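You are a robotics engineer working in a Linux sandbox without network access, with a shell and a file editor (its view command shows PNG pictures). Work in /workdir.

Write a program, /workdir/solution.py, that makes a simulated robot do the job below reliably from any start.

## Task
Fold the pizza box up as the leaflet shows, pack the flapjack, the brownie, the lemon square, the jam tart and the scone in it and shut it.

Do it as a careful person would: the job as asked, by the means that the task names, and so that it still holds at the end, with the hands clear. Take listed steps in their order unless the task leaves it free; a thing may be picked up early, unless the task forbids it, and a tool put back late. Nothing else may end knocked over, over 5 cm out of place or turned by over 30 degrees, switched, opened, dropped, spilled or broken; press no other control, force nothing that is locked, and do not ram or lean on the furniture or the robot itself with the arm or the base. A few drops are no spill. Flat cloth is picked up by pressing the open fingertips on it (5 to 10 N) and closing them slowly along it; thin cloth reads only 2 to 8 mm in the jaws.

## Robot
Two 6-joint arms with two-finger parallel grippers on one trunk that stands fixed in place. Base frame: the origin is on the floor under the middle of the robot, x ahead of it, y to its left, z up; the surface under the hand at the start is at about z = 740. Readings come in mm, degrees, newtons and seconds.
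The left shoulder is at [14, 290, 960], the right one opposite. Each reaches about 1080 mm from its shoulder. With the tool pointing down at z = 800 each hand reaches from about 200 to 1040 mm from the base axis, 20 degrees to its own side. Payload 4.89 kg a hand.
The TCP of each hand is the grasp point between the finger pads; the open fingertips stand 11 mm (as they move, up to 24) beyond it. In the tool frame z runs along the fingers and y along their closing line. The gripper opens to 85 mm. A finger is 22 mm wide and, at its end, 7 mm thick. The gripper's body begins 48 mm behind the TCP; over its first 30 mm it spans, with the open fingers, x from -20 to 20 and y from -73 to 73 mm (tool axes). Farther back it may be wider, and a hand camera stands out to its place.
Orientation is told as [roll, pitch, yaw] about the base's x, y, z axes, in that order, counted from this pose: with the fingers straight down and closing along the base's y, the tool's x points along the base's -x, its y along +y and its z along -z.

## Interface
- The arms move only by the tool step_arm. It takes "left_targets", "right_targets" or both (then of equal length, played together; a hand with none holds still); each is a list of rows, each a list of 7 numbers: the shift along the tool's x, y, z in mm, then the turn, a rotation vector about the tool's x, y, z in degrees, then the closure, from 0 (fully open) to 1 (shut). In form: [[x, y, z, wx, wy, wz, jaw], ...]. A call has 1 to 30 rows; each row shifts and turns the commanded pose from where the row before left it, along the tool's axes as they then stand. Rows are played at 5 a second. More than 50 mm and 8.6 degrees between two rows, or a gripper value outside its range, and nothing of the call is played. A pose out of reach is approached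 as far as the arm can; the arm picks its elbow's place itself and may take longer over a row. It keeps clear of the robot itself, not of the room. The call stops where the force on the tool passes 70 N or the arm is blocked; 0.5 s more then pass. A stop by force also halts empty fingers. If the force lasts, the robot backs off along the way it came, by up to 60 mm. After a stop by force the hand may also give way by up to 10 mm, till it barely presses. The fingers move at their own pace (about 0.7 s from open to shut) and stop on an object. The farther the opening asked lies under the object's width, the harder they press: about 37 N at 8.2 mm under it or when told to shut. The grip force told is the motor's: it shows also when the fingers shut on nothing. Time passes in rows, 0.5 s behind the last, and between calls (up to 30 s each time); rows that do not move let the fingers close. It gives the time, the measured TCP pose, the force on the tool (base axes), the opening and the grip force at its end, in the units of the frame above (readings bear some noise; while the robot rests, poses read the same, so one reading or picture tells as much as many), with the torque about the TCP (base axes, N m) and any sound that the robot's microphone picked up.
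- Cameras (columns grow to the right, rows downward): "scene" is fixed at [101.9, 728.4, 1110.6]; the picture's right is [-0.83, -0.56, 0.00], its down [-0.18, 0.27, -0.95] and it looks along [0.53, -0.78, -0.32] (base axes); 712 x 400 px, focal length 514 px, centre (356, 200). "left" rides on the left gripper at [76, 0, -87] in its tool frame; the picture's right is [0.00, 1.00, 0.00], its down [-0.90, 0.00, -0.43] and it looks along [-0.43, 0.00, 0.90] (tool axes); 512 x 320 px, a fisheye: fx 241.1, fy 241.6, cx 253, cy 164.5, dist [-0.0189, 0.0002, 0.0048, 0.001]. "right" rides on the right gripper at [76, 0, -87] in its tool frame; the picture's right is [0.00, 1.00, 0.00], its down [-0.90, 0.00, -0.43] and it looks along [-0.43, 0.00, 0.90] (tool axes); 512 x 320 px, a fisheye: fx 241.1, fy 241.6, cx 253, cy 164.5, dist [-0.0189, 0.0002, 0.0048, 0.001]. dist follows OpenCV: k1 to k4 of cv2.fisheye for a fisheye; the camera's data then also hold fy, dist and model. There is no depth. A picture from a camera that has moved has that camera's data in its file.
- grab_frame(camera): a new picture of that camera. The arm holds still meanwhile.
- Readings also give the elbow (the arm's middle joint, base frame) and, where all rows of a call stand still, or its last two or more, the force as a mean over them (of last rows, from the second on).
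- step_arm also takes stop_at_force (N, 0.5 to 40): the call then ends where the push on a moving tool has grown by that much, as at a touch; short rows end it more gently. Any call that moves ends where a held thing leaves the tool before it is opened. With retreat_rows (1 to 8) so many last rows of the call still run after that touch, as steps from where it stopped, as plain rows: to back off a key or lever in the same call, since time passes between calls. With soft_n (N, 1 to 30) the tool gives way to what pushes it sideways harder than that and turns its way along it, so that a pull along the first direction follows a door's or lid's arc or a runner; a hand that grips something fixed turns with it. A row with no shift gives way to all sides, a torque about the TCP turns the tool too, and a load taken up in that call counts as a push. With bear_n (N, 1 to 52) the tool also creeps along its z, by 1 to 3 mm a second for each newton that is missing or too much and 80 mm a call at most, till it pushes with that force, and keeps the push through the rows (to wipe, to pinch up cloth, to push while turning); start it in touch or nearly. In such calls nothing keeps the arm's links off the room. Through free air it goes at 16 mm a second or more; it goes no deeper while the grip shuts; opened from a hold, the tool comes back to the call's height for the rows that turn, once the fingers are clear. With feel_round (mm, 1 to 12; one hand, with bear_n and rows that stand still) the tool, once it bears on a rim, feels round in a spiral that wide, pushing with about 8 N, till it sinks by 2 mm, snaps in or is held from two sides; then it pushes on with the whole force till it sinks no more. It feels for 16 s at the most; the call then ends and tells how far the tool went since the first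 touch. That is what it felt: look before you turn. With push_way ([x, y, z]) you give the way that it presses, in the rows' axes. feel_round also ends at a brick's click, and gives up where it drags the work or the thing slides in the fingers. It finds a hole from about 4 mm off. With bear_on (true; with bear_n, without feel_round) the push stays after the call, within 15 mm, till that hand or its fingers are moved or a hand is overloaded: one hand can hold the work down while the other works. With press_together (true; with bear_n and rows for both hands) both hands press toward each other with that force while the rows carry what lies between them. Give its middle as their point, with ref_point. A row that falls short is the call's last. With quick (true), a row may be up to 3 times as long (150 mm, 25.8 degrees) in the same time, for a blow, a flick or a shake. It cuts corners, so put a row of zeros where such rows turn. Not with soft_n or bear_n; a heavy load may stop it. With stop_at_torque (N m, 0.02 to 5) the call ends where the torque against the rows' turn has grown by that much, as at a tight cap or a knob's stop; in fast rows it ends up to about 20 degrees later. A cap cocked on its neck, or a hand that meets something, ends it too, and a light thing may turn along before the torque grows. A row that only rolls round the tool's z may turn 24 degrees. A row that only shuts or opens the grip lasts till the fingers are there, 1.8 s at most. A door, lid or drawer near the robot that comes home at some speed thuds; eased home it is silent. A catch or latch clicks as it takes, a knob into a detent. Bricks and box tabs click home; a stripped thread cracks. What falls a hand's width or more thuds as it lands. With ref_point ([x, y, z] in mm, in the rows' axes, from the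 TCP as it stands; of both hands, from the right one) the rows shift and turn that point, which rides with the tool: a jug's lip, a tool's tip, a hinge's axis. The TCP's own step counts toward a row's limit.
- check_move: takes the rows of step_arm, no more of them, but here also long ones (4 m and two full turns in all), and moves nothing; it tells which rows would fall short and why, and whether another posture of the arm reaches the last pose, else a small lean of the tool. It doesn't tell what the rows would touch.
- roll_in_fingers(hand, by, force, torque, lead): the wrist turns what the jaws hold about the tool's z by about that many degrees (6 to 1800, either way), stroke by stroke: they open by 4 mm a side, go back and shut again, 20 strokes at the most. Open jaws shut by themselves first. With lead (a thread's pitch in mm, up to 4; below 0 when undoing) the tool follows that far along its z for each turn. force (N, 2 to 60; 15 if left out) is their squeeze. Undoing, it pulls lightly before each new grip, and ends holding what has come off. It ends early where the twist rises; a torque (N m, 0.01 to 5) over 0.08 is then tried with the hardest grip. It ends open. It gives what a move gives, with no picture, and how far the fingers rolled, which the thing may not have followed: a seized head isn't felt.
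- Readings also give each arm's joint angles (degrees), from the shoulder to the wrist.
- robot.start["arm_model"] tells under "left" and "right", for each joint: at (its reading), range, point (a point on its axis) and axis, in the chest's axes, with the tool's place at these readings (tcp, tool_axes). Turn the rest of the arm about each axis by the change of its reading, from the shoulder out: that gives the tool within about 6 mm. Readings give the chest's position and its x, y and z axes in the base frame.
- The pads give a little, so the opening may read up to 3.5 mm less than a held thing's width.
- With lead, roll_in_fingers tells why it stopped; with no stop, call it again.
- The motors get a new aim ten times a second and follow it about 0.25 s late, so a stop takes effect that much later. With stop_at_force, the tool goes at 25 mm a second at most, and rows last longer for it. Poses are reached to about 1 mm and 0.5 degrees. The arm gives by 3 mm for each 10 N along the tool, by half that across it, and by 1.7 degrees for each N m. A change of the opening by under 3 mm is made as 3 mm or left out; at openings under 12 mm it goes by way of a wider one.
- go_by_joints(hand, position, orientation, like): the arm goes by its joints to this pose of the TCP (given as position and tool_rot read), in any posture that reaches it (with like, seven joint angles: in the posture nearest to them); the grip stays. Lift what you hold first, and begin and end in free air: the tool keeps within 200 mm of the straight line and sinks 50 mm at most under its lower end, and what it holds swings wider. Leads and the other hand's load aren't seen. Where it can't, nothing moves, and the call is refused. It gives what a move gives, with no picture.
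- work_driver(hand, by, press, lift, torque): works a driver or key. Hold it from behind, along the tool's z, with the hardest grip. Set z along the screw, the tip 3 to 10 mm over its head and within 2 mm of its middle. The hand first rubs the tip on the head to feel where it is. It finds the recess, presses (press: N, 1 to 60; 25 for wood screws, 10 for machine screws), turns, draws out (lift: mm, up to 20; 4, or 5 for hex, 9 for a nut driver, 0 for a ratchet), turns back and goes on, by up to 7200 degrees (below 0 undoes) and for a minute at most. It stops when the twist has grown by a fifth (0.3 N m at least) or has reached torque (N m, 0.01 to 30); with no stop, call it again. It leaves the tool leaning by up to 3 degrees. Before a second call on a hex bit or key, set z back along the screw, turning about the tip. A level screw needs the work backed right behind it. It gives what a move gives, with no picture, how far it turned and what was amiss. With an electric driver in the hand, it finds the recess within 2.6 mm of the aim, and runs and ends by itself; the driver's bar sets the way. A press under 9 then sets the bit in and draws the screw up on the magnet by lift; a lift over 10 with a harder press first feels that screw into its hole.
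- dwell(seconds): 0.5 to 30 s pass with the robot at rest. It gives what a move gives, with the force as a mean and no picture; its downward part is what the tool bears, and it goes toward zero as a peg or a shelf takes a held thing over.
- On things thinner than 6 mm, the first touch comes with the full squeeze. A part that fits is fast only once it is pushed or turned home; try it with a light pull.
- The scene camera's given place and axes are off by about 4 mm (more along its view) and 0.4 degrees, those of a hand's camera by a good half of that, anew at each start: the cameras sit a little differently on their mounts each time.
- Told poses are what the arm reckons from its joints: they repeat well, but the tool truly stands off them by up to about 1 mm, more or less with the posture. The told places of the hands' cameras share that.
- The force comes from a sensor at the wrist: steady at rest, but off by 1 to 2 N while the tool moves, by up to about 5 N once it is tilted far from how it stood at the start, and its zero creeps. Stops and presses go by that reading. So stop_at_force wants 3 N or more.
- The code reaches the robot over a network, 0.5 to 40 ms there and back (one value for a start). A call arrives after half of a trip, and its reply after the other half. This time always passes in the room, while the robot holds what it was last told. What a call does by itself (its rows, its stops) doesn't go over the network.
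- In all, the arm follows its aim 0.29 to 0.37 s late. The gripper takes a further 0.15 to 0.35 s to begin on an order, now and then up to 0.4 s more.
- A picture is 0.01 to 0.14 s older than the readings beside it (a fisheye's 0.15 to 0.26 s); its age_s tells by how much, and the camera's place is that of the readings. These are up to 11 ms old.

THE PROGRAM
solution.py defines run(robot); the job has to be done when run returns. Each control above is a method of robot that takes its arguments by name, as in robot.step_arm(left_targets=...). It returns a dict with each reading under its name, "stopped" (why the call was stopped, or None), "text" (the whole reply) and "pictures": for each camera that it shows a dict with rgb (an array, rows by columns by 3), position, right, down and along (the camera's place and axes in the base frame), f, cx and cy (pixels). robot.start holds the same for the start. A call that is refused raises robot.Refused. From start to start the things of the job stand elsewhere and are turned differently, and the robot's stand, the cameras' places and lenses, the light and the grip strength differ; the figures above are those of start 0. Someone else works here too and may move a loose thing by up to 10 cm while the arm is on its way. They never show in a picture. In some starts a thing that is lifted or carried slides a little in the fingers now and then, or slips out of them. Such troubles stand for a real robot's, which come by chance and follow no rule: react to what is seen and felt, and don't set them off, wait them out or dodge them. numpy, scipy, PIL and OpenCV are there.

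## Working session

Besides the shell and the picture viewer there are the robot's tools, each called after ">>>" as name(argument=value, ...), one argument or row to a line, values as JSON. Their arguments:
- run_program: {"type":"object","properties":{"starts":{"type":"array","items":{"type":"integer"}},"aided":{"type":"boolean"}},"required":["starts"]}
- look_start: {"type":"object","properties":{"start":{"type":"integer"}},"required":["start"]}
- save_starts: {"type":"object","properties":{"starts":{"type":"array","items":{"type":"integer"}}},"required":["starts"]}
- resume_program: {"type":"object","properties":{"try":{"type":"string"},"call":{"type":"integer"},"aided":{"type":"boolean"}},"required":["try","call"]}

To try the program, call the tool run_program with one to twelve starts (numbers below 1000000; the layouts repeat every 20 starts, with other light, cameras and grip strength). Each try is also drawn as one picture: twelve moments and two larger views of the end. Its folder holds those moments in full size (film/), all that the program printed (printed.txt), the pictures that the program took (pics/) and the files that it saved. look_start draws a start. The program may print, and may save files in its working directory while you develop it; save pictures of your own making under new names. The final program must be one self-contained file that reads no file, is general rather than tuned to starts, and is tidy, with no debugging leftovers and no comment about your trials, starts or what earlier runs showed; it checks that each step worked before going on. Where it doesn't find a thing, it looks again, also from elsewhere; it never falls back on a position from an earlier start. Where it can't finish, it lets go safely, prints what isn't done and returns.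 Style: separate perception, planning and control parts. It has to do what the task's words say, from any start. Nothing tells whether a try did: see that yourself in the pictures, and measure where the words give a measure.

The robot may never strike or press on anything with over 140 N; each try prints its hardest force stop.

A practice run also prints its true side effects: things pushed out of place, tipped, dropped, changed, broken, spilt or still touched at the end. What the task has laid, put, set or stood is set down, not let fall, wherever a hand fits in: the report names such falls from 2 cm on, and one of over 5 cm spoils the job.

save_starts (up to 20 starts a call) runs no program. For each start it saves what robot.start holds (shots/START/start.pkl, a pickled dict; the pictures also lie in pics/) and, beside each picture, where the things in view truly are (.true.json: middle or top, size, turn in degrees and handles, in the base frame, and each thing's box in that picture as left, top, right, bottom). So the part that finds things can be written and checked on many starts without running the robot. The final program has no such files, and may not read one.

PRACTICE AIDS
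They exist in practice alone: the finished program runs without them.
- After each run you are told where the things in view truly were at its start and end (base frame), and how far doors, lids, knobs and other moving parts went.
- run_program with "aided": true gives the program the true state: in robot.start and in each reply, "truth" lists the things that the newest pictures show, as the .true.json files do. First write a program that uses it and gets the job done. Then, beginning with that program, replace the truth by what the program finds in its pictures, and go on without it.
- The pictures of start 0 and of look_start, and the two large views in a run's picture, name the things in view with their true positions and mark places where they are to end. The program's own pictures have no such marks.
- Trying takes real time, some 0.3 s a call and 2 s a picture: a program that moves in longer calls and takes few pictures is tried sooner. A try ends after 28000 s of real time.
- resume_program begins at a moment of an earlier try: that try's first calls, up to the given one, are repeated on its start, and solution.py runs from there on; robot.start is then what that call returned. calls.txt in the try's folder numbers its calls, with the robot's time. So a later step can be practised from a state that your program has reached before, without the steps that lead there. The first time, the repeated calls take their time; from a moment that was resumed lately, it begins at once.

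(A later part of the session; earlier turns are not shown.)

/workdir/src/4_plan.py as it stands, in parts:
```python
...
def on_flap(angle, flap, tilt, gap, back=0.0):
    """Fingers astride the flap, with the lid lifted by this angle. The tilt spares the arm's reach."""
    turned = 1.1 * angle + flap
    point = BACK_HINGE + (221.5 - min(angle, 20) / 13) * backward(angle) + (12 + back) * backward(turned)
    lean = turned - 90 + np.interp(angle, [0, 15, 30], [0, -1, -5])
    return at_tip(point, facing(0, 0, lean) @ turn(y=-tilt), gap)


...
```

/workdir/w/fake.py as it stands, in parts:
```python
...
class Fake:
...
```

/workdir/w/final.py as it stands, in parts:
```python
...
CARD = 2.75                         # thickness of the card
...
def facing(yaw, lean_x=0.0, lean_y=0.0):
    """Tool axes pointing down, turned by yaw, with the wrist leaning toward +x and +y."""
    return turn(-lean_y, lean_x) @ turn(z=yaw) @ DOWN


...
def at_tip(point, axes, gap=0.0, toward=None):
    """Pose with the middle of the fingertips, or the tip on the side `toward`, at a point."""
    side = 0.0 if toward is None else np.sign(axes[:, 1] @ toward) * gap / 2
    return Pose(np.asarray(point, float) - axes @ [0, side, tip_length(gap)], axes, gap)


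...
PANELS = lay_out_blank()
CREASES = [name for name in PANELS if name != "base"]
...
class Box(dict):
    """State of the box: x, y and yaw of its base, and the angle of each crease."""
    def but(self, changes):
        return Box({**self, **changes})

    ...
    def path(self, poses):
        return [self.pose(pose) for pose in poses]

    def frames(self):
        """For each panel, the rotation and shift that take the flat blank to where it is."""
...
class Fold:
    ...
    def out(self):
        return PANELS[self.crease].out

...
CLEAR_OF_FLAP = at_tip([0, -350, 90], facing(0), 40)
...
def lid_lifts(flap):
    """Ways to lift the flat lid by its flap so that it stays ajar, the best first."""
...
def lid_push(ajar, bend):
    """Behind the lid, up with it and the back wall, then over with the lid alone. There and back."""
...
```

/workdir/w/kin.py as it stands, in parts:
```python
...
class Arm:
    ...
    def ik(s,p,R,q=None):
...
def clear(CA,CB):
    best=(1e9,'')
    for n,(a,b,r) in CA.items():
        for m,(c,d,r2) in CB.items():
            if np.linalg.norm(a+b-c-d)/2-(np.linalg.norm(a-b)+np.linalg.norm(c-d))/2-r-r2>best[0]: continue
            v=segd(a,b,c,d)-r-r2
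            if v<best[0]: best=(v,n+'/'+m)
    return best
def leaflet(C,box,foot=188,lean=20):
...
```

```bash
cd /workdir; cat src/5_rig.py src/3_eyes.py src/2_cakes.py; cat w/dry.py w/build.sh w/dev.py
```

```text
# ======================================================================================
# Control
# ======================================================================================

class Rig:
    """Moves the hands along poses in the room, and reads what they feel."""

    WRIST_MIDDLE = {"left": -20.0, "right": 20.0}   # the yaw about which each wrist turns freely

    def __init__(self, robot):
        self.robot, self.reading, self.heard = robot, robot.start, ""
        self.aim = {hand: self.pose(hand) for hand in HANDS}
        chest = np.array(robot.start["chest position"])
        self.bases = {hand: chest + robot.start["arm_model"][hand]["point"][0] for hand in HANDS}

    def pose(self, hand):
        axes = Rotation.from_euler("xyz", self.reading[f"{hand}_tool_rot"], degrees=True).as_matrix() @ DOWN
        return Pose(np.array(self.reading[f"{hand}_position"], float), axes,
                    min(OPEN, self.reading[f"{hand}_finger_gap"]))

    def force(self, hand):
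        return np.array(self.reading.get(f"{hand}_mean force") or self.reading[f"{hand}_ft_force"], float)

    def grip(self, hand):
        return self.reading[f"{hand}_grip_force"]

    def wait(self, seconds):
        self.reading = self.robot.dwell(seconds=max(0.5, seconds))

    def pictures(self, names):
        """Pictures are a little older than their cameras' places, so the arms settle first."""
        self.wait(0.5)
        return {name: self.robot.grab_frame(camera=name)["pictures"][name] for name in names}

    def subdivide(self, hand, path, step, spin):
        """The path cut into rows of at most `step` mm and `spin` degrees."""
        def angles_of(pose):
            yaw, *lean = attitude(pose.axes)
            return np.array([self.WRIST_MIDDLE[hand] + wrap(yaw - self.WRIST_MIDDLE[hand]), *lean])

        poses = []
        for start, end in zip([self.aim[hand], *path], path):
            shift, first = end.place - start.place, angles_of(start)
            change = angles_of(end) - first
            count = int(np.ceil(max(1, np.linalg.norm(shift) / step - 1e-6,
                                    (abs(change[0]) + np.hypot(*change[1:])) / spin)))
            poses += [Pose(start.place + shift * share, facing(*(first + change * share)), end.gap)
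                      for share in np.arange(1, count + 1) / count]
        return poses

    def rows(self, hand, poses):
        return [[*map(float, start.axes.T @ (end.place - start.place)),
                 *map(float, Rotation.from_matrix(start.axes.T @ end.axes).as_rotvec(degrees=True)),
                 float(np.clip(1 - end.gap / OPEN, 0, 1))]
                for start, end in zip([self.aim[hand], *poses], poses)]

    def resync(self, hand):
        """Takes the measured pose for the commanded one. They agree while nothing pushes the hand."""
        self.aim[hand] = self.pose(hand).opened(self.aim[hand].gap)

    def move(self, paths, step=48.0, spin=8.4, still_holds=None, **options):
        """Plays a path for each hand. Tells whether it ended at a touch (with stop_at_force).

        A stop for a slip in the fingers is passed over unless `still_holds` says no.
        """
        slips = 0
        while any(paths.values()):
            paths = {hand: self.subdivide(hand, path, step, spin) for hand, path in paths.items()}
            length = max(map(len, paths.values()))
            paths = {hand: path + path[-1:] * (length - len(path)) for hand, path in paths.items()}
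            played = min(length, 30)
            try:
                self.reading = self.robot.step_arm(
                    **{f"{hand}_targets": self.rows(hand, path[:played]) for hand, path in paths.items()}, **options)
            except self.robot.Refused as refusal:
                raise Trouble(f"a move was refused: {refusal}") from refusal
            text = self.reading["text"]
            self.heard += " ".join(re.findall(r"heard:.*", text))
            row = re.search(r"stopped in row (\d+)", text)
            played = min(played, int(row[1])) if row else played
            self.aim.update({hand: path[played - 1] for hand, path in paths.items()})
            if self.reading["stopped"] or "out of reach" in text:
                for hand in paths:
                    self.resync(hand)
                if "left the tool" not in text:
                    if "stop_at_force" in options and "out of reach" not in text:
                        return True
                    raise Trouble(self.reading["stopped"] or "a pose is out of reach")
                slips, played = slips + 1, played - 1
                if slips > 6 or (still_holds and not still_holds()):
                    raise Trouble("what was held has slipped out")
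            paths = {hand: path[played:] for hand, path in paths.items()}
        return False

    def go(self, hand, *path, **options):
        return self.move({hand: path}, **options)

    def travel(self, goals, height=95.0):
        """Takes hands to their goals with the fingertips at least this high over the table."""
        def raised(hand, pose):
            lift = TABLE + height - pose.tip[2]
            return within_reach(self.bases[hand], pose.shifted(z=lift)) if lift > 1 else pose

        paths = {}
        for hand, goal in goals.items():
            self.resync(hand)
            way = [self.aim[hand], raised(hand, self.aim[hand]), raised(hand, goal), goal]
            paths[hand] = [end for start, end in zip(way, way[1:])
                           if np.linalg.norm(end.place - start.place) > 1 or end is goal]
        self.move(paths)
        for hand in goals:
            self.resync(hand)

    def hold_down(self, hand, pose, newtons):
        """Sets the fingertips down gently at a pose and keeps them pressing there."""
        self.go(hand, *[pose.shifted(z=z) for z in (25, 12, 6, 2, -2, -6)])
        aim = self.aim[hand]
        self.go(hand, *[aim] * 5, bear_n=newtons, bear_on=True, push_way=[float(v) for v in aim.axes.T @ -Z])
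        self.resync(hand)

    def rise(self, hand, by):
        self.resync(hand)
        self.go(hand, self.aim[hand].shifted(z=by))
        self.resync(hand)

    def reaches(self, hand, path):
        """Asks the robot whether it can take a hand through these poses, with a little to spare."""
        outward = [pose.place[:2] - self.bases[hand][:2] for pose in path]
        farther = [pose.shifted(*(8 * way / np.linalg.norm(way))) for pose, way in zip(path, outward)]
        poses = self.subdivide(hand, farther, 400.0, 90.0)
        try:
            return "short" not in self.robot.check_move(**{f"{hand}_targets": self.rows(hand, poses)})["text"]
        except self.robot.Refused:
            return False


# ---- keeping track -------------------------------------------------------------------

class Eyes:
    """Takes pictures, and keeps the state of the box up to date from them."""

    def __init__(self, rig):
        self.rig = rig
        self.cameras = {name: Camera() for name in ("scene", *HANDS)}
        self.box = None
        self.assumed = dict.fromkeys(CREASES, 0.0)      # crease angles as last measured
        self.slack = dict.fromkeys(CREASES, 1.5)        # how far they may have strayed

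    def views_of(self, pictures):
        return [View(name, picture, self.cameras[name]) for name, picture in pictures.items()]

    def views(self, *names):
        return self.views_of(self.rig.pictures(names or self.cameras))

    def discover(self, views):
        """Finds the flat blank without knowing where it was. Tells whether it did."""
        self.box = find_blank(views)
        if self.box is not None:
            for _ in range(2):
                learn_colours(views, self.box)
                self.box, _ = fit_box(views, self.box, self.box, {"x": 20, "y": 20, "yaw": 5})
        return self.box is not None

    def calibrate(self, rounds):
        """Learns the cameras' colours and mounts from several rounds of views of the flat blank.

        Tells whether the blank lay in the same place in all of them.
        """
        for camera in self.cameras.values():
            camera.mount = np.zeros(6)
        if not (self.discover([view for view in rounds[0] if view.name in HANDS]) or self.discover(rounds[0])):
            return False
        views = [view for views in rounds for view in views]
        learn_colours(views, self.box)
        self.box, _ = fit_box(views, self.box, self.box, {"x": 20, "y": 20, "yaw": 5}, calibrate=True)
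        return all(np.linalg.norm(search_box(views, self.box, []).origin - self.box.origin) < 15 for views in rounds)

    def assume(self, angles, slack):
        self.assumed.update(angles)
        self.slack.update(dict.fromkeys(angles, slack))

    def look(self, expected=None):
        """Finds the box again, and measures the creases that should now stand as expected."""
        expected = expected or {}
        spread = {"x": 10, "y": 10, "yaw": 3, **self.slack, **dict.fromkeys(expected, 12.0)}
        for _ in range(3):
            views = self.views()
            start = search_box(views, self.box.but({**self.assumed, **expected}), list(expected))
            box, doubt = fit_box(views, start, start, spread)
            if max(doubt["x"], doubt["y"]) < 2.0:
                self.box = box
                self.assume({name: box[name] for name in expected}, 3.0)
                return box
        raise Trouble("the box is not to be seen")


# ---- the cakes -----------------------------------------------------------------------

CAKE_FOOT = TABLE + 3.5     # about where a cake's foot is, on the tray or in the box


@dataclass(frozen=True)
class Cake:
    """A cake to pack. Its width lies along its yaw."""
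    name: str
    colour: str
    width: float
    length: float
    height: float
    round: bool = False
    taper: float = 1.0

    @property
    def symmetry(self):
        """The turn after which it looks the same."""
        return 1.0 if self.round else 90.0 if abs(self.length - self.width) < 4 else 180.0

    def rim(self):
        """Points round its top, seen from above, and the outward normals there."""
        if self.round:
            normals = np.array([turn(z=angle) @ X for angle in range(0, 360, 15)])
            return normals * self.width / 2, normals
        half = np.array([self.width, self.length, 0]) / 2
        normals = np.repeat([X, Y, -X, -Y], 6, axis=0)
        along = np.cross(Z, normals) * np.tile(np.linspace(-0.85, 0.85, 6), 4)[:, None]
        return (normals + along) * half, normals


CAKES = (
    Cake("flapjack", "orange", 36, 50, 18),
    Cake("brownie", "brown", 42, 42, 20),
    Cake("lemon square", "pale", 41, 41, 19.5),
    Cake("jam tart", "red", 45, 45, 18, round=True, taper=0.75),
    Cake("scone", "orange", 45, 45, 18, round=True),
)


@dataclass(frozen=True, eq=False)
class Sighting:
    """Where a cake was seen, and how well its shape fitted (0 to 1)."""
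    place: np.ndarray
    yaw: float
    score: float


def can_show(view, cake):
    """In an overexposed picture a pale cake is as white as the tray."""
    return not (view.clipped and cake.colour == "pale")


def likely_places(view, cake, grid, pitch):
    """The grid's points round which the picture has the colour of this cake's top."""
    rgb = sample(view.smooth, view.project(grid))
    known = view.camera
    warm = warmth(rgb) - known.table_warmth
    green = greenness(rgb) - max(known.table_greenness, 0.22)    # Overexposed, the table loses its tint.
    level = rgb[..., 1]
    light = level / (cv2.medianBlur(level.astype(np.uint8), int(50 / pitch) * 2 + 1) + 1.0)
    shows = {
        "orange": (light > 0.72) & (((warm > 0.66) & (green > -0.2)) | ((warm > 0.3) & (green > 0.15))),
        "brown": (light < 1.0) & (warm > 0.12) & (warm < 0.75) & (green < -0.26) & (green > -0.75),
        "pale": (warm < 0.5) & (((light > 1.1) & (warm > -0.02) & (green > -0.12)) | ((light > 1.03) & (level > 240))),
        "red": green < -0.8,
    }[cake.colour].astype(np.float32)

    def mean_within(image, size):
        return cv2.blur(image, (int(size / pitch) | 1,) * 2)

    return grid[(mean_within(shows, 22) > 0.7) & (mean_within(shows, 74) < 0.62)]


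def outline_scores(view, cake, places, yaw):
    """How clearly the picture shows the cake's edges if its top's middle is at each place."""
    points, normals = (part @ turn(z=yaw).T for part in cake.rim())
    top = places[:, None] + points
    foot = places[:, None] + points * cake.taper - cake.height * Z
    sight = view.place - top
    side_seen = np.sum((sight * cake.height / sight[..., 2:] - points * (1 - cake.taper)) * normals, -1)
    weights = np.concatenate([np.ones(top.shape[:2]), np.clip(side_seen / 3, 0, 1)], 1)
    blur = max(1.5, 2.2 * np.linalg.norm(sight, axis=-1).mean() / view.lens["f"])
    rims, across = np.concatenate([top, foot], 1), blur * np.concatenate([normals, normals])
    inner, outer = (sample(view.smooth, view.project(rims + sign * across)) for sign in (-1, 1))
    step = np.linalg.norm(np.log((inner + 15) / (outer + 15)), axis=-1) * (outer.max(-1) > 0)
    return np.sum(weights * step / (step + 0.22), 1) / weights.sum(1)


def fit_cake(view, cake, places):
    """The best fit of the cake's shape at or near one of these places."""
    def best_of(places, yaws):
        scores = np.array([outline_scores(view, cake, places, yaw) for yaw in yaws])
        which_yaw, which_place = np.unravel_index(scores.argmax(), scores.shape)
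        return Sighting(places[which_place], yaws[which_yaw], scores.max())

    best = best_of(places, np.arange(0, cake.symmetry, 7.5))
    for size in (1.2, 0.4):
        nearby = best.place + size * table_grid((-3, 4), (-3, 4), 1, 0).reshape(-1, 3)
        best = best_of(nearby, [0.0] if cake.round else best.yaw + 2 * size * np.arange(-2, 3))
    return best


def find_cake(view, cake, centre, radius, foot=CAKE_FOOT):
    """Looks for a cake within a square about a place. Gives a Sighting or None."""
    pitch, margin = 2.0, 50
    (x, y), reach = centre[:2], radius + margin
    grid = table_grid((x - reach, x + reach), (y - reach, y + reach), pitch, foot + cake.height)
    places = likely_places(view, cake, grid, pitch)
    places = places[np.abs(places[:, :2] - [x, y]).max(1) < radius]
    places = places[::1 + len(places) // 1500]
    rivals = [other for other in CAKES if other.colour == cake.colour and other is not cake]
    for _ in range(3):
        if not len(places):
            break
        seen = fit_cake(view, cake, places)
        here = np.linalg.norm(places - seen.place, axis=1) < 25
        if seen.score < 0.45:
            break
        if all(fit_cake(view, rival, np.vstack([seen.place, places[here]])).score < seen.score for rival in rivals):
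            return seen
        places = places[~here]
    return None


def find_again(view, cake, seen):
    """The cake's outline where it was seen, or None. In shade or glare its colour may not show."""
    again = fit_cake(view, cake, seen.place[None])
    return again if again.score > 0.45 and np.linalg.norm(again.place - seen.place) < 4.5 else None


"""dry run of the real program with stubbed perception: reach, arm-arm, gripper-vs-card in travel"""
import sys,io,contextlib
from fake import *
from scipy.spatial import cKDTree
ns={}; exec(open('/workdir/w/final.py').read(),ns); globals().update({k:v for k,v in ns.items() if k not in('Rot','np')})
import os; ALL=os.environ.get('ALL')
def one(n):
    f=Fake(n); f.start['chest position']=f.d['chest position']; f.trav=False; b=f.T['pizza box']['centre']; f.plans=[]
    def cm(**k):
        (h,rows),=k.items(); h=h[:-8]; A=f.arm[h]; j=A.q.copy(); p,R=f.cmd[h]
        for r in rows:
            r=np.array(r); n_=int(max(np.linalg.norm(r[:3])/50,np.linalg.norm(r[3:6])/10))+1
            for t in np.arange(1,n_+1)/n_: j,e=A.ik(p+R@r[:3]*t,R@Rot.from_rotvec(r[3:6]*t,degrees=True).as_matrix(),j)
            p,R=p+R@r[:3],R@Rot.from_rotvec(r[3:6],degrees=True).as_matrix()
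            if e>1 or j[2]<12: return {'text':'short'}
        return {'text':''}
    f.check_move=cm
    job=Job(f); eyes=job.eyes; eyes.box=Box({**dict.fromkeys(CREASES,0.),'x':b[0]+3,'y':b[1]+2,'yaw':1.})
    job.blank=eyes.box; eyes.discover=lambda v:True; eyes.calibrate=lambda v:True
    eyes.views=lambda *a:[type('V',(),{'clipped':False,'above_fingers':lambda s:s})()]*(len(a) or 3)
    def look(e=None): eyes.assume(e or {},3); eyes.box=eyes.box.but(eyes.assumed); return eyes.box
    eyes.look=look
    where={c.name:Sighting(np.array(f.T[c.name]['centre'],float),f.T[c.name]['yaw'],.6) for c in CAKES}
    def fc(view,cake,centre,radius,foot=0):
        if radius==25: where[cake.name]=Sighting(np.array(centre),0,.6)
        f.nf=getattr(f,'nf',0)+(radius>100)
        return None if ALL and radius>100 and f.nf<62 else where[cake.name]
    ns['find_cake']=fc; ns['find_again']=lambda v,c,s:s; job.holds_cake=lambda:True
    if os.environ.get('SLIDE'):
        ff=job.free_flap; job.free_flap=lambda:(ff(),job.slide_box(28),ff())
    ho=job.hover_over
    def hover(c):
        t=ho(c); f.plans.append('%s%d/%d/%d r%.0f'%(t.hand[0]+'*'*(t.span!=c.width),t.source_yaw,t.target_yaw,t.tilt,finger_room(t,[(k,v) for k,v in job.cakes.items() if k is not c]))); return t
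    job.hover_over=hover
    ach=job.achieve
    def achieve(name,step): f.tag=name; return ach(name,step)
    job.achieve=achieve
    tr=job.rig.travel
    def travel(*a,**k):
        P=np.concatenate([(lambda o:np.array([(x,y,1.4) for x in np.arange(o[:,0].min(),o[:,0].max()+1,5) for y in np.arange(o[:,1].min(),o[:,1].max()+1,5)]))(np.array(PANELS[m].outline))@A.T+s for m,(A,s) in eyes.box.frames().items()])
        f.tree=cKDTree(P[P[:,2]>748]) if (P[:,2]>748).any() else None; tr(*a,**k); f.tree=None
    job.rig.travel=travel; f.tree=None
    note=f.note
    def note2(k,v,w=''):
        note(k,v,w+(' %s L%s R%s'%('T' if f.tree is not None else '',*[(f.cmd[h][0]-f.box).round().astype(int) for h in HANDS]) if k=='arms' else ''))
        if k=='arms' and f.tree is not None:
            for h in HANDS:
                for m,(a,b,r) in f.C[h].items():
                    if m[:3] in('pad','lin','pal','cam','bod'): note('card',f.tree.query(a+np.linspace(0,1,6)[:,None]*(b-a))[0].min()-r,h[0]+m+str((f.cmd[h][0]-f.box).round()))
    f.note=note2
    rp=f.reply
    def reply():
        o=rp(); o['text']='heard: click, click' if 'latch' in f.tag else ''
        for h in HANDS: o[h+'_grip_force']=2; o[h+'_finger_gap']=max(o[h+'_finger_gap'],2.7)
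        return o
    f.reply=reply
    out=io.StringIO()
    with contextlib.redirect_stdout(out): job.run()
    print(n,round(f.t),*f.plans,out.getvalue().replace('The box is folded, packed and shut.\n','')[:300]); return f.W
if __name__=='__main__':
    from multiprocessing import Pool
    starts=[int(a) for a in sys.argv[1:]] or range(20); W={}
    for n,w in zip(starts,Pool(2).map(one,starts)):
        for k,v in w.items():
            if k not in W or v[0]<W[k][0]: W[k]=(*v,n)
    lim={'ik':0,'radius':0,'elbow':-8,'wrist':0,'j7':0,'leaflet':10,'table':15,'arms':42,'card':6}
    for tag in dict.fromkeys(k[0] for k in W):
        s=' | '.join('%s %.0f %s s%d'%(k[1],*v) for k,v in W.items() if k[0]==tag and v[0]<lim[k[1]])
        if s: print(tag,'|',s)
#!/bin/bash
# build.sh final | build.sh dev [extra python line]
cd /workdir; cat src/[0-9]_*.py > w/final.py
if [ "$1" = final ]; then cp w/final.py solution.py; else cat w/final.py w/dev.py > solution.py; echo "$2" >> solution.py; fi
python3 -m py_compile solution.py && wc -l solution.py


# ---- DEV HOOKS
import pickle as _pk, time as _time
np.set_printoptions(precision=1,suppress=True,linewidth=220)
class _Spy:
    def __init__(s,robot):
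        s.r=robot; s.start=robot.start; s.Refused=robot.Refused; s.T={}; s.n=0; s.last=robot.start; s.rec=[]; s.es=[]; s.maxF=0; s.upd(robot.start); s.tag=''
    def upd(s,o):
        for t in o.get('truth') or []: s.T[t['name'].replace('pizza box ','').replace('left ','far ').replace('right ','near ').replace('lid wing','wing').replace('lid flap','flap')]=t
        if 'clock' in o and 'left_position' in o: s.last=o
    def __getattr__(s,name):
        f=getattr(s.r,name)
        def call(**k):
            s.n+=1; o=f(**k); s.upd(o)
            if name=='step_arm':
                extra=[l for l in o['text'].split('\n') if not l.startswith(('left_','right_','chest','clock','left joints','right joints','stops so far'))]
                if extra: print('   NOTE',s.n,*[e[:120].replace('the commanded pose is now the measured one','').replace('the held thing left the tool','left').replace('stopped in ','') for e in extra])
                if _VERBOSE and any(v in s.tag for v in _VERBOSE): print('    ',s.n,*['%s F%s g%.1f/%.1f'%(h[0],np.array(o[h+'_ft_force']),o[h+'_finger_gap'],o[h+'_grip_force']) for h in HANDS if h+'_targets' in k],s.angles())
            if name=='check_move' and 'short' in o['text']: print(' short',end='')
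            return o
        return call
    def angles(s):
        old=s.__dict__.setdefault('old',{}); out=[]
        for k in CREASES:
            if k in s.T and abs(s.T[k]['now']-old.get(k,0))>1.5: old[k]=s.T[k]['now']; out.append(_ab(k)+'=%.0f'%old[k])
        return ' '.join(out)
    def box(s):
        b=s.T.get('pizza box'); return b and Box({'x':b['centre'][0],'y':b['centre'][1],'yaw':wrap(b['yaw']-180),**{k:s.T[k]['now'] if k in s.T else 0 for k in CREASES}})
def _ab(k): return ''.join(w[0] for w in k.split()).upper()+('g' if 'wing' in k else '')
_S=None; _VERBOSE=[]
_look=Eyes.look
def _dlook(self,expected=None):
    pre=dict(box=dict(self.box),assumed=dict(self.assumed),slack=dict(self.slack),expected=expected); b=_look(self,expected); t=_S.box()
    _S.rec.append(dict(kind='look',n=_S.n,tag=_S.tag,pre=pre,pics=_S.pics,cams={k:dict(c.__dict__) for k,c in self.cameras.items()},truth=t and dict(t)))
    if t:
        e=np.array([b[k]-t[k] for k in PLACEMENT])
        _S.es.append(e)
        if expected or np.abs(e).max()>4.5: print('  L',_S.n,'e%s'%e if np.abs(e).max()>4 else '',*['%s %.0f/%.0f'%(_ab(k),b[k],t[k]) for k in CREASES if k in (expected or {}) or abs(b[k]-t[k])>7 and k not in('wall top','inner wall')],'tilt' if _S.T['pizza box'].get('tilt',0)>1 else '')
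    else: print('  L',_S.n,np.array([b[k] for k in PLACEMENT]),*['%s %.0f'%(_ab(k),b[k]) for k in (expected or {})])
    return b
Eyes.look=_dlook
_pics=Rig.pictures
def _dpics(self,names):
    p=_pics(self,names); _S.pics={k:{**v,'rgb':cv2.imencode('.png',np.asarray(v['rgb']))[1]} for k,v in p.items()}; return p
Rig.pictures=_dpics
_find=find_cake
def find_cake(view,cake,centre,radius,foot=CAKE_FOOT):
    s=_find(view,cake,centre,radius,foot); t=_S.T.get(cake.name)
    _S.rec.append(dict(kind='cake',n=_S.n,tag=_S.tag,pics=_S.pics,cam=dict(view.camera.__dict__),name=view.name,args=(cake.name,np.array(centre),radius,foot),truth=t))
    e=None if s is None or not t else (s.place-t['centre'])[:2]
    if radius<100 and (s is None or e is None or np.abs(e).max()>3.5) or e is not None and np.abs(e).max()>8: print('  C',_S.n,cake.name[:5],'r%d'%radius,None if s is None else '%s %.2f'%(e,s.score))
    return s
_ach=Job.achieve
def _dach(self,name,step):
    global _RESUME
    if _RESUME:
        if name!=_RESUME['tag']: return True
        e=self.eyes; p=_RESUME['pre']; e.box=Box(p['box']); e.assumed=p['assumed']; e.slack=p['slack']
        for k,c in _RESUME['cams'].items(): e.cameras[k].__dict__.update({a:np.array(v) if a=='mount' else v for a,v in c.items()})
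        for h in HANDS:
            if self.rig.aim[h].gap<1.5: self.rig.aim[h]=self.rig.aim[h].opened(0)
        self.blank=Box(_RESUME['blank']); _RESUME=None
    _S.tag=name; print('== %s [%d,'%(name,_S.n),end='')
    if _STOP and _STOP in name: raise StopIteration
    if _ONCE:
        if not step(): raise StopIteration
        return True
    return _ach(self,name,step)
Job.achieve=_dach
_STOP=None
def run(robot):
    global _S
    _S=_Spy(robot)
    if _RESUME:
        _S.n=_RESUME['n']; _S.start={**_S.dwell(seconds=.5),'arm_model':_RESUME['arm'],'chest position':_RESUME['chest']}
    try:
        j=Job(_S); j.run()
        if _DWELL: a=_S.box(); j.rig.wait(30); j.rig.wait(30); j.eyes.views(); print('creep',a['lid'],_S.box()['lid'])
    except StopIteration: pass
    finally:
        t=_S.box(); print('END',_S.n,'%.0fs'%_S.last['clock'],t and ' '.join('%s=%.0f'%(_ab(k),v) for k,v in t.items()))
        if t: print('  cakes',*[t.local(_S.T[c.name]['centre']).round() for c in CAKES if c.name in _S.T])
        if _S.es: print('  pose err mean',np.mean(_S.es,0),'sd',np.std(_S.es,0))
        if _SAVE: _pk.dump(_S.rec,open('rec.pkl','wb'))
_SAVE=True
_RESUME=None; _ONCE=False; _TRACE=0
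_move=Rig.move
def _dmove(self,paths,step=48.,spin=8.4,**k):
    if not _TRACE or k or any(self.aim[h].tip[2]>TABLE+_TRACEZ and p[-1].tip[2]>TABLE+_TRACEZ for h,p in paths.items()): return _move(self,paths,step,spin,**k)
    for i in range(0,max(map(len,paths.values())),_TRACE):
        _move(self,{h:p[i:i+_TRACE] or p[-1:] for h,p in paths.items()},step,spin); t=_S.box()
        print('     ',_S.n,*['%s %s g%.0f F%s'%(h[0],t.local(self.pose(h).tip).round(),self.pose(h).gap,self.force(h).round()) for h in paths],_S.angles())
    return False
Rig.move=_dmove; _TRACEZ=70
_holds=Job.holds_cake
def _dholds(self):
    t=self.carrying; g=self.rig.grip(t.hand); r=_holds(self)
    if _HOLDPIC:
        v,=self.eyes.views(t.hand); tip=self.rig.pose(t.hand).tip; s=find_cake(v,t.cake,tip,14,tip[2]-GRIP_DEPTH-2); print('   hold %.1f/%.1f'%(self.rig.pose(t.hand).gap,g),s and round(s.score,2),end='')
    return r
Job.holds_cake=_dholds; _HOLDPIC=False
_DWELL=False
_sl=find_again
def find_again(view,cake,seen):
    a=fit_cake(view,cake,seen.place[None]); r=_sl(view,cake,seen); print(' %.2f'%a.score if r else 'ALARM %.2f'%a.score,end=' '); return r
_pt=Job.press_tabs
def _dpt(self,y):
    g=self.go; F=[0]
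    def go(*a,**k): g(*a,**k); F[0]=max(F[0],np.linalg.norm(self.rig.force('right')))
    self.go=go; r=_pt(self,y); del self.go; print('   press %.0fN'%F[0],r); return r
Job.press_tabs=_dpt
```

```bash
cd /workdir/w; cat fake.py kin.py; ./build.sh dev; time SLIDE=1 OMP_NUM_THREADS=1 python3 dry.py | cut -c1-260
```

```text
import numpy as np,pickle,json,glob,sys,io,contextlib
from scipy.spatial.transform import Rotation as Rot
from kin import *
R0=np.diag([-1.,1.,-1.])
class Fake:
    class Refused(Exception): pass
    def __init__(s,n):
        d=pickle.load(open(f'/workdir/shots/{n}/start.pkl','rb')); s.d=d
        s.T={t['name']:t for f in glob.glob(f'/workdir/shots/{n}/pics/*.true.json') for t in json.load(open(f))['things']}
        s.box=s.T['pizza box']['centre']; s.arm={h:Arm(d['arm_model'][h],np.array(d['chest position'])) for h in ('left','right')}
        s.cmd={h:(np.array(d[h+'_position']),Rot.from_euler('xyz',d[h+'_tool_rot'],degrees=True).as_matrix()@R0) for h in s.arm}
        s.gap={h:85.3 for h in s.arm}; s.t=0; s.C={h:s.arm[h].caps(s.arm[h].q,85.3)[0] for h in s.arm}; s.start=s.reply(); s.tag='start'; s.W={}
    def reply(s):
        o={'stopped':None,'text':'clock','clock':s.t,'truth':list(s.T.values()),'pictures':s.d['pictures'],'arm_model':s.d['arm_model']}
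        for h in s.arm:
            o[h+'_position']=list(s.cmd[h][0]); o[h+'_tool_rot']=list(Rot.from_matrix(s.cmd[h][1]@R0).as_euler('xyz',degrees=True)); o[h+'_finger_gap']=s.gap[h]; o[h+'_ft_force']=[0,0,0]
            q=s.arm[h].q; o[h+'_joint angles']=[q[0],q[1],0,*q[2:]]
        return o
    def note(s,k,v,w=''):
        k=(s.tag,k)
        if k not in s.W or v<s.W[k][0]: s.W[k]=(v,w)
    def grab_frame(s,camera): return s.reply()
    def dwell(s,seconds): s.t+=seconds; return s.reply()
    def step_arm(s,left_targets=None,right_targets=None,**k):
        rows={h:r for h,r in (('left',left_targets),('right',right_targets)) if r}; lim=3 if k.get('quick') else 1
        for i in range(len(list(rows.values())[0])):
            for h,r in rows.items():
                p,R=s.cmd[h]; r=np.array(r[i]); assert np.linalg.norm(r[:3])<=50*lim and np.linalg.norm(r[3:6])<=8.6*lim
                s.cmd[h]=(p+R@r[:3],R@Rot.from_rotvec(r[3:6],degrees=True).as_matrix()); s.gap[h]=85.3*(1-r[6]); A=s.arm[h]
                q0=A.q; A.q,e=A.ik(*s.cmd[h]); 
                if e>2 and not s.__dict__.get('bad'): s.bad=1; print('IKFAIL',s.tag,h,(s.cmd[h][0]-s.box).round(),s.cmd[h][1][:,2].round(2),q0.round(),file=sys.stderr)
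                s.C[h],W=A.caps(A.q,s.gap[h]); s.note('ik',1.5-e,h)
                s.note('radius',np.linalg.norm((W-A.P[0])[:2])-280,h); s.note('elbow',A.q[2]-20,h); s.note('wrist',min(A.q[4],180-A.q[4])-15,h); s.note('j7',170-abs(A.q[5]),h)
                s.note('leaflet',*leaflet(s.C[h],s.box))
                s.note('table',*min((min(a[2],b[2])-r-740,n) for n,(a,b,r) in s.C[h].items() if n[:3] not in('pad','bas','lin')))
            s.note('arms',*clear(s.C['left'],s.C['right'])); s.t+=.2
        s.t+=.5
        return s.reply()
if __name__=='__main__':
    src=open('/workdir/solution.py').read(); ns={}; exec(src,ns)
    starts=[int(a) for a in sys.argv[1:]] or [0,1,4,7,9,14,17,18]; W={}
    for n in starts:
        f=Fake(n); ns['stage']=lambda t,f=f:setattr(f,'tag',t)
        with contextlib.redirect_stdout(io.StringIO()): ns['run'](f)
        for k,v in f.W.items():
            if k not in W or v[0]<W[k][0]: W[k]=(*v,n)
    print('time',round(f.t))
    lim={'ik':0,'radius':0,'elbow':0,'wrist':0,'j7':0,'leaflet':10,'table':15,'arms':25}
    for tag in dict.fromkeys(k[0] for k in W):
        print(tag,'|',' | '.join('%s %.0f %s s%d'%(k[1],*v) for k,v in W.items() if k[0]==tag and v[0]<lim[k[1]]))
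"""offline arm model: FK/IK + capsules (dev only)"""
import numpy as np, pickle
from scipy.spatial.transform import Rotation as Rot
def rodr(a,t):
    K=np.array([[0,-a[2],a[1]],[a[2],0,-a[0]],[-a[1],a[0],0]]); return np.eye(3)+np.sin(t)*K+(1-np.cos(t))*K@K
class Arm:
    def __init__(s,m,chest):
        idx=[0,1,3,4,5,6]
        s.q0=np.array(m['at'])[idx]; s.rng=np.array(m['range'])[idx]
        s.P=np.array(m['point'])[idx]+chest; s.A=np.array(m['axis'])[idx]; s.A/=np.linalg.norm(s.A,axis=1)[:,None]
        s.t=np.array(m['tcp'])+chest; s.R=Rot.from_matrix(np.array(m['tool_axes']).T).as_matrix(); s.q=s.q0.copy()
    def fk(s,q):
        R=np.eye(3); t=np.zeros(3); P=[];A=[]
        for i in range(6):
            p=R@s.P[i]+t; a=R@s.A[i]; P.append(p);A.append(a)
            M=rodr(a,np.radians(q[i]-s.q0[i])); R=M@R; t=M@(t-p)+p
        return R@s.t+t,R@s.R,np.array(P),np.array(A)
    def ik(s,p,R,q=None):
        q=(s.q if q is None else q).copy()
        for it in range(40):
            t,Rc,P,A=s.fk(q)
            e=np.r_[p-t,200*Rot.from_matrix(R@Rc.T).as_rotvec()]
            if np.linalg.norm(e)<.2: break
            J=np.vstack([np.cross(A,t-P).T,200*A.T])
            d=np.degrees(J.T@np.linalg.solve(J@J.T+25*np.eye(6),e)); d*=min(1,12/np.abs(d).max())
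            q=np.clip(q+d,s.rng[:,0],s.rng[:,1])
        return q,np.linalg.norm(e)
    def caps(s,q,gap):
        t,R,P,A=s.fk(q); x,y,z=R.T
        u=lambda v:v/np.linalg.norm(v)
        lat=u(P[1]-P[0]); a=u(P[4]-P[3]); W=t-242*z; b=u(W-P[4])
        L=24.3-(57.15-np.sqrt(57.15**2-(gap/2-6.7)**2))
        C={'base':(P[0]-[0,0,170],P[0]+[0,0,20],65),'sh':(P[1]-100*lat,P[1]+20*lat,60),'upper':(P[1],P[2]+131*lat,50),'elbow':(P[2]+20*lat,P[2]+140*lat,55),'fore':(P[2],P[3],38),
           'w1':(P[3]-20*a,P[3]+120*a,40),'w2':(P[4]-10*b,P[4]+110*b,40),'w3':(W-20*z,W+60*z,40),'body':(W+60*z,t-95*z,39),'cam':(t+76*x-100*z,t+40*x-110*z,26)}
        k=50+23*gap/85
        C['palm']=(t-62*z-(k-18)*y,t-62*z+(k-18)*y,21)
        for sg in (-1,1):
            C['link%d'%sg]=(t-55*z+sg*(k-18)*y,t+(L-50)*z+sg*(gap/2+10)*y,19)
            C['pad%d'%sg]=(t+(L-50)*z+sg*(gap/2+5)*y,t+(L-10)*z+sg*(gap/2+4)*y,10)
        return C,W
def segd(a,b,c,d):
    u=b-a;v=d-c;w=a-c;A=u@u;B=u@v;C=v@v;D=u@w;E=v@w;den=A*C-B*B
    s=np.clip((B*E-C*D)/den,0,1) if den>1e-6 else 0.
    t=np.clip((B*s+E)/C,0,1); s=np.clip((B*t-D)/A,0,1)
    return np.linalg.norm(w+s*u-t*v)
def clear(CA,CB):
    best=(1e9,'')
    for n,(a,b,r) in CA.items():
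        for m,(c,d,r2) in CB.items():
            if np.linalg.norm(a+b-c-d)/2-(np.linalg.norm(a-b)+np.linalg.norm(c-d))/2-r-r2>best[0]: continue
            v=segd(a,b,c,d)-r-r2
            if v<best[0]: best=(v,n+'/'+m)
    return best
def leaflet(C,box,foot=188,lean=20):
    best=(1e9,''); up=np.array([np.sin(np.radians(lean)),0,np.cos(np.radians(lean))]); o=np.array([box[0]+foot,box[1],740.])
    for n,(a,b,r) in C.items():
        Q=a+np.linspace(0,1,6)[:,None]*(b-a)-o
        S=np.clip(Q@up,0,285)[:,None]*up+np.clip(Q[:,1],-370,140)[:,None]*np.array([0,1,0])
        v=np.linalg.norm(Q-S,axis=1).min()-r
        if v<best[0]: best=(v,n)
    return best
1728 solution.py
3 553 r75/91/0 r8 r-9/1/0 r16 r-3/1/0 r15 r3/1/0 r25 r-6/1/0 rinf 
4 547 r-89/-89/0 r7 r7/1/0 r16 r13/1/0 r16 r4/1/0 r11 r-5/1/0 rinf 
5 551 r44/91/0 r7 r-40/1/0 r15 r-34/1/0 r16 r2/1/0 r36 r-7/1/0 rinf 
9 551 r39/91/0 r8 r45/1/0 r17 r-39/1/0 r17 r-3/1/0 r36 r3/1/10 rinf 
10 547 r73/91/0 r8 r-11/1/0 r17 r-5/1/10 r13 r1/1/0 r24 r-8/1/10 rinf 
11 546 r86/91/0 r8 r2/1/10 r13 r8/1/0 r15 r-1/1/0 r12 r5/1/0 rinf 
12 543 r-2/-89/0 r7 r4/1/0 r18 r10/1/0 r15 r1/1/0 r20 r7/1/0 rinf 
13 553 r-85/-89/0 r7 r11/1/0 r16 r17/1/0 r15 r-7/1/0 r5 r-1/1/0 rinf 
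14 543 r21/91/0 r7 r27/1/0 r17 r33/1/0 r16 r-6/1/0 r35 r0/1/0 rinf 
18 550 r-7/-89/0 r7 r-1/1/0 r18 r5/1/0 r15 r-4/1/0 r20 r2/1/0 rinf 
19 550 r-22/-89/0 r7 r-16/1/0 r18 r-10/1/0 r15 r-4/1/0 r8 r2/1/0 rinf 
0 542 r26/91/0 r7 r32/1/0 r17 r38/1/0 r16 r-1/1/0 r35 r5/1/0 rinf 
1 551 r-45/-89/0 r8 r-39/1/0 r17 r-33/1/0 r15 r3/1/0 r6 r-6/1/0 rinf 
2 549 r-30/-89/0 r8 r-24/1/0 r17 r-18/1/0 r16 r3/1/0 r4 r-6/1/0 rinf 
6 551 r-88/-89/0 r7 r8/1/0 r15 r14/1/0 r15 r5/1/0 r11 r-4/1/0 rinf 
7 543 r-14/-89/0 r8 r-8/1/0 r17 r-2/1/0 r16 r4/1/0 r8 r-5/1/0 rinf 
8 543 r24/91/0 r8 r30/1/0 r16 r36/1/0 r16 r-3/1/0 r35 r3/1/0 rinf 
15 546 r80/91/0 r8 r-4/1/0 r16 r2/1/0 r16 r-7/1/0 r12 r-1/1/0 rinf 
16 546 r88/91/0 r7 r4/1/0 r16 r10/1/0 r17 r1/1/0 r12 r7/1/0 rinf 
17 546 r-78/-89/0 r8 r18/1/-10 r14 r24/1/0 r16 r0/1/0 r5 r6/1/0 rinf 
fold the far side up | arms 29 link-1/link1  L[75  3 37] R[-26 -29  14] s1
fold the near side up | arms 20 link-1/link-1  L[27 31 15] R[-69   1  37] s9
turn the far front ear in | arms 23 link-1/palm T L[27 31 99] R[-57 -17 103] s0
crease the inner wall | arms 23 palm/link1  L[ 2 73 21] R[  4 -28  14] s1
lift the front wall | arms 38 palm/palm  L[ 1 93 86] R[  4 -28  14] s0
roll the front wall over and latch it | arms 21 body/link-1  L[-20  88  36] R[58 72 87] s18
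turn the far back ear in | card -1 llink1[ 3. 25. 18.] s7
turn the near back ear in | card -1 llink1[ 3. 25. 18.] s7
crease the near wing | arms 22 palm/palm  L[  44 -184   15] R[ -56 -214   32] s1 | card -1 llink1[ 3. 25. 18.] s7
crease the far wing | arms 22 palm/palm  L[ -32 -185   15] R[  69 -212   32] s0
make room for a finger before the flap | arms 33 pad-1/link1 T L[  15 -169  113] R[  19 -322   94] s4
crease the flap | arms 18 palm/palm  L[  16 -156   15] R[ -41 -212   17] s9
raise the back wall | arms -35 w2/w3  L[ 3 25 18] R[   0 -183  193] s3 | card -1 llink1[ 3. 25. 18.] s7
pack the flapjack | leaflet 2 palm s12
tuck the wings in | card -8 rlink1[-70. -46. 156.] s7
press the lid shut | card -0 lpad1[  4. -54. 118.] s9
real	1m49.032s
user	3m17.515s
sys	0m0.101s
```

```bash
cd /workdir/w; cat > a1.py <<'E'
import sys
from fake import *
from scipy.spatial import cKDTree
ns={}; exec(open('/workdir/w/final.py').read(),ns); globals().update({k:v for k,v in ns.items() if k not in('Rot','np')})
from itertools import product
def ikto(A,p0,R0_,pose,q):
    r=Rot.from_matrix(R0_.T@pose.axes).as_rotvec(); n=12
    for t in np.arange(1,n+1)/n: q,e=A.ik(p0+(pose.place-p0)*t,R0_@Rot.from_rotvec(r*t).as_matrix(),q)
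    return q,e
L={}
for n in (0,1,2,3,4,7,9,10,11,15,16,17,18,19):
    f=Fake(n); b=f.box; box=Box({**dict.fromkeys(CREASES,0.),'x':b[0],'y':b[1],'yaw':0.,'far side':89,'near side':89,'front wall':90,'wall top':85,'inner wall':95,'far front ear':90,'near front ear':90,'far back ear':95,'near back ear':95})
    A=f.arm['right']; 
    for li,lift in enumerate(lid_lifts(102)):
        q=A.q; p,R=f.cmd['right']; caps=[]; ok=True
        for pose in box.path([CLEAR_OF_FLAP]+lift[:17:2]+[lift[20]]):
            q,e=ikto(A,p,R,pose,q); p,R=pose.place,pose.axes; ok&=e<1 and q[2]>14; caps.append(A.caps(q,pose.gap)[0])
        if ok: break
    th,_=lid_push(15,20); q=A.q; p,R=f.cmd['right']
    for pose in box.path(th[-3:]):
        q,e=ikto(A,p,R,pose,q); p,R=pose.place,pose.axes; caps.append(A.caps(q,0)[0])
    L[n]=(f,box,caps[-6:],li)
print({n:v[3] for n,v in L.items()})
P=np.concatenate([(lambda o:np.array([(x,y,1.4) for x in np.arange(o[:,0].min(),o[:,0].max()+1,3) for y in np.arange(o[:,1].min(),o[:,1].max()+1,3)]))(np.array(PANELS[m].outline))@A.T+s for m,(A,s) in box.but({'x':0,'y':0}).frames().items()])
tree=cKDTree(P[P[:,2]>752])
def ev(c):
    x,y,yaw,lx,ly=c; spot=at_tip([x,y,CARD],facing(yaw,lx,ly)); out=[]; rad=1e9; leaf=1e9;card=1e9
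    for n,(f,box,caps,li) in L.items():
        A=f.arm['left']; q,e=ikto(A,*f.cmd['left'],box.pose(spot),A.q); C,W=A.caps(q,0)
        out.append(min(clear(C,k)[0] for k in caps) if e<1 else -999); rad=min(rad,np.linalg.norm((W-A.P[0])[:2])-280); leaf=min(leaf,leaflet(C,f.box)[0])
    o=box.origin*[1,1,0]
    card=min((tree.query(a-o+np.linspace(0,1,6)[:,None]*(b-a))[0].min()-r,m) for m,(a,b,r) in C.items())
    return c,np.round(out).astype(int),round(rad),round(leaf),round(card[0]),card[1]
if __name__=='__main__':
    from multiprocessing import Pool
    cs=eval(sys.argv[1])
    for r in Pool(2).map(ev,cs): print(r[0],'min',r[1].min(),r[1],'rad,leaf,card',*r[2:])
E
OMP_NUM_THREADS=1 python3 a1.py "[(0,15,0,0,19),(0,-15,0,0,35),(0,15,-90,0,40),(0,15,90,0,40),(0,0,-90,0,45),(0,-15,-90,0,50),(0,25,-90,0,35),(0,15,-90,10,40),(0,0,90,0,45),(0,15,0,30,19),(0,15,-45,25,25),(0,15,-60,18,35)]"
```

```text
{0: 0, 1: 2, 2: 1, 3: 0, 4: 0, 7: 0, 9: 0, 10: 0, 11: 0, 15: 0, 16: 1, 17: 1, 18: 2, 19: 2}
(0, 15, 0, 0, 19) min -38 [-25 -25 -38 -25 -25 -25 -25 -25 -25 -25 -27 -25 -21 -23] rad,leaf,card 55 175 3 link1
(0, -15, 0, 0, 35) min -7 [28  5 -7 17 28 28 13 27 23 28 11 13 10  8] rad,leaf,card 55 172 4 palm
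(0, 15, -90, 0, 40) min 14 [71 14 24 45 72 74 37 67 57 73 42 46 50 48] rad,leaf,card 61 149 3 palm
(0, 15, 90, 0, 40) min 14 [63 14 24 45 63 63 37 63 57 63 42 46 50 48] rad,leaf,card 61 149 3 palm
(0, 0, -90, 0, 45) min 11 [80 11 30 49 82 84 40 75 63 83 49 53 56 45] rad,leaf,card 62 147 -2 body
(0, -15, -90, 0, 50) min 8 [90  8 37 53 93 94 44 84 69 94 56 60 63 41] rad,leaf,card 62 145 -8 body
(0, 25, -90, 0, 35) min 14 [58 17 14 37 59 60 30 55 47 59 33 36 40 37] rad,leaf,card 60 151 3 link-1
(0, 15, -90, 10, 40) min 10 [55 10 27 22 59 62 15 48 34 61 38 41 73 44] rad,leaf,card 103 134 0 palm
(0, 0, 90, 0, 45) min 11 [64 11 30 49 64 64 40 64 63 64 49 53 56 45] rad,leaf,card 62 147 -2 body
(0, 15, 0, 30, 19) min -32 [-24  11  35 -32 -17 -18 -32 -24 -29 -18  36  36  60  38] rad,leaf,card 186 79 -3 palm
(0, 15, -45, 25, 25) min -35 [-14  12  26 -33  -6  -6 -35 -16 -25  -6  29  29  66  41] rad,leaf,card 164 100 -4 palm
(0, 15, -60, 18, 35) min -7 [24  9 28 -3 31 33 -7 20  8 32 34 35 68 41] rad,leaf,card 134 127 -10 palm
```

```bash
cd /workdir/w; cat > a2.py <<'E'
from a1 import *
def ev2(a):
    n,c=a
    f,box,_,_=L[n]; x,y,yaw,lx,ly=c; spot=at_tip([x,y,CARD],facing(yaw,lx,ly))
    A=f.arm['left']; q,e=ikto(A,*f.cmd['left'],box.pose(spot),A.q); C,W=A.caps(q,0)
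    A=f.arm['right']; out=[]
    for peak,tilt in ((55,-15),(55,0),(55,15),(55,30),(55,45),(50,0),(50,15),(50,30),(45,15)):
        q=A.q; p,R=f.cmd['right']; ok=True; best=(1e9,'')
        for pose in box.path([CLEAR_OF_FLAP]+[on_flap(a,102,tilt,0) for a in (0,20,35,45,peak)]):
            q,e=ikto(A,p,R,pose,q); p,R=pose.place,pose.axes; ok&=e<1 and q[2]>14; best=min(best,clear(C,A.caps(q,0)[0]))
        out.append('%d/%d:%s'%(peak,tilt,'%.0f %s'%best if ok else '-'))
    return n,f.box[:2].round(),out
if __name__=='__main__':
    from multiprocessing import Pool
    for c in eval(sys.argv[1]):
        print(c)
        for r in Pool(2).map(ev2,[(n,c) for n in (1,2,3,9,16,17,18,19,11)]): print(r[0],r[1],' | '.join(r[2]))
E
OMP_NUM_THREADS=1 python3 a2.py "[(0,15,-90,0,40),(0,81,0,0,40)]"
```

```text
{0: 0, 1: 2, 2: 1, 3: 0, 4: 0, 7: 0, 9: 0, 10: 0, 11: 0, 15: 0, 16: 1, 17: 1, 18: 2, 19: 2}
(0, 15, -90, 0, 40)multiprocessing.pool.RemoteTraceback: 
"""
Traceback (most recent call last):
  File "/workdir/w/a2.py", line 12, in ev2
    return n,f.box[:2].round(),out
             ^^^^^^^^^^^^^^^
AttributeError: 'list' object has no attribute 'round'. Did you mean: 'count'?
"""

The above exception was the direct cause of the following exception:

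Traceback (most recent call last):
  File "/workdir/w/a2.py", line 17, in <module>
    for r in Pool(2).map(ev2,[(n,c) for n in (1,2,3,9,16,17,18,19,11)]): print(r[0],r[1],' | '.join(r[2]))
             ~~~~~~~~~~~^^^^^^^^^^^^^^^^^^^^^^^^^^^^^^^^^^^^^^^^^^^^^^^
AttributeError: 'list' object has no attribute 'round'
```

```bash
cd /workdir/w; sed -i 's/f.box\[:2\].round()/np.round(f.box[:2])/' a2.py; OMP_NUM_THREADS=1 python3 a2.py "[(0,15,-90,0,40),(0,81,0,0,40)]"; grep -n "short" -r ../runs/073*/printed.txt | head; ls ../runs/073*/
```

```text
{0: 0, 1: 2, 2: 1, 3: 0, 4: 0, 7: 0, 9: 0, 10: 0, 11: 0, 15: 0, 16: 1, 17: 1, 18: 2, 19: 2}
(0, 15, -90, 0, 40)
1 [445. 350.] 55/-15:- | 55/0:- | 55/15:- | 55/30:14 upper/w2 | 55/45:-5 upper/w3 | 50/0:- | 50/15:37 w2/w3 | 50/30:27 upper/w2 | 45/15:67 w2/w3
2 [495. 300.] 55/-15:- | 55/0:- | 55/15:24 w2/w3 | 55/30:53 w2/w3 | 55/45:56 upper/w3 | 50/0:77 w2/w3 | 50/15:53 w2/w3 | 50/30:79 w2/w3 | 45/15:83 w2/w3
3 [445. 300.] 55/-15:- | 55/0:45 w2/w3 | 55/15:17 w2/w3 | 55/30:39 upper/w2 | 55/45:11 upper/w3 | 50/0:70 w2/w3 | 50/15:47 w2/w3 | 50/30:55 upper/w3 | 45/15:77 w2/w3
9 [395. 300.] 55/-15:- | 55/0:37 w2/w3 | 55/15:10 w2/w3 | 55/30:5 upper/w2 | 55/45:-38 sh/w3 | 50/0:60 w2/w3 | 50/15:40 w2/w3 | 50/30:7 upper/w3 | 45/15:69 upper/w2
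16 [545. 250.] 55/-15:- | 55/0:- | 55/15:42 w2/w3 | 55/30:65 w2/w3 | 55/45:117 w2/w2 | 50/0:92 w2/w3 | 50/15:71 w2/w3 | 50/30:92 w2/w3 | 45/15:101 w2/w3
17 [595. 250.] 55/-15:- | 55/0:- | 55/15:46 w2/w3 | 55/30:68 w2/w3 | 55/45:119 w2/w2 | 50/0:- | 50/15:75 w2/w3 | 50/30:95 w2/w3 | 45/15:105 w2/w3
18 [545. 350.] 55/-15:- | 55/0:- | 55/15:- | 55/30:50 w2/w3 | 55/45:65 upper/w2 | 50/0:- | 50/15:- | 50/30:76 w2/w3 | 45/15:78 w2/w3
19 [495. 350.] 55/-15:- | 55/0:- | 55/15:- | 55/30:48 w2/w3 | 55/45:32 upper/w2 | 50/0:- | 50/15:43 w2/w3 | 50/30:59 upper/w2 | 45/15:73 w2/w3
11 [445. 250.] 55/-15:95 w3/w2 | 55/0:57 w2/w3 | 55/15:31 w2/w3 | 55/30:57 w2/w3 | 55/45:36 sh/w3 | 50/0:84 w2/w3 | 50/15:61 w2/w3 | 50/30:75 upper/w3 | 45/15:91 w2/w3
(0, 81, 0, 0, 40)
1 [445. 350.] 55/-15:- | 55/0:- | 55/15:- | 55/30:14 upper/w2 | 55/45:-17 upper/w3 | 50/0:- | 50/15:63 upper/w2 | 50/30:28 upper/w2 | 45/15:77 upper/w2
2 [495. 300.] 55/-15:- | 55/0:- | 55/15:72 w2/w3 | 55/30:72 upper/w2 | 55/45:48 upper/w3 | 50/0:113 w2/w3 | 50/15:102 w2/w3 | 50/30:88 upper/w2 | 45/15:131 upper/w2
3 [445. 300.] 55/-15:- | 55/0:79 w2/w3 | 55/15:67 w2/w3 | 55/30:40 upper/w2 | 55/45:-3 sh/w3 | 50/0:106 w2/w3 | 50/15:86 upper/w2 | 50/30:46 upper/w3 | 45/15:103 upper/w2
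9 [395. 300.] 55/-15:- | 55/0:70 w2/w3 | 55/15:40 upper/w2 | 55/30:-7 upper/w3 | 55/45:-45 sh/w3 | 50/0:97 w2/w3 | 50/15:54 upper/w2 | 50/30:-0 upper/w3 | 45/15:61 upper/w3
16 [545. 250.] 55/-15:- | 55/0:- | 55/15:87 w2/w3 | 55/30:115 w2/w3 | 55/45:113 upper/w3 | 50/0:131 w2/w3 | 50/15:116 w2/w3 | 50/30:142 w2/w3 | 45/15:146 w2/w3
17 [595. 250.] 55/-15:- | 55/0:- | 55/15:91 w2/w3 | 55/30:118 w2/w3 | 55/45:149 upper/w3 | 50/0:- | 50/15:121 w2/w3 | 50/30:145 w2/w3 | 45/15:151 w2/w3
18 [545. 350.] 55/-15:- | 55/0:- | 55/15:- | 55/30:80 upper/w2 | 55/45:67 upper/w2 | 50/0:- | 50/15:- | 50/30:91 upper/w2 | 45/15:130 w2/w3
19 [495. 350.] 55/-15:- | 55/0:- | 55/15:- | 55/30:48 upper/w2 | 55/45:32 upper/w3 | 50/0:- | 50/15:95 w2/w3 | 50/30:61 upper/w2 | 45/15:107 upper/w2
11 [445. 250.] 55/-15:140 w2/w3 | 55/0:90 w2/w3 | 55/15:75 w2/w3 | 55/30:61 upper/w3 | 55/45:21 sh/w3 | 50/0:117 w2/w3 | 50/15:105 w2/w3 | 50/30:69 upper/w3 | 45/15:126 upper/w3
1:== raise the back wall [331, short short short  L 354  BW 15/-0 L 5/1 
calls.txt
film
film.png
pics
printed.txt
rec.pkl
solution.py
```

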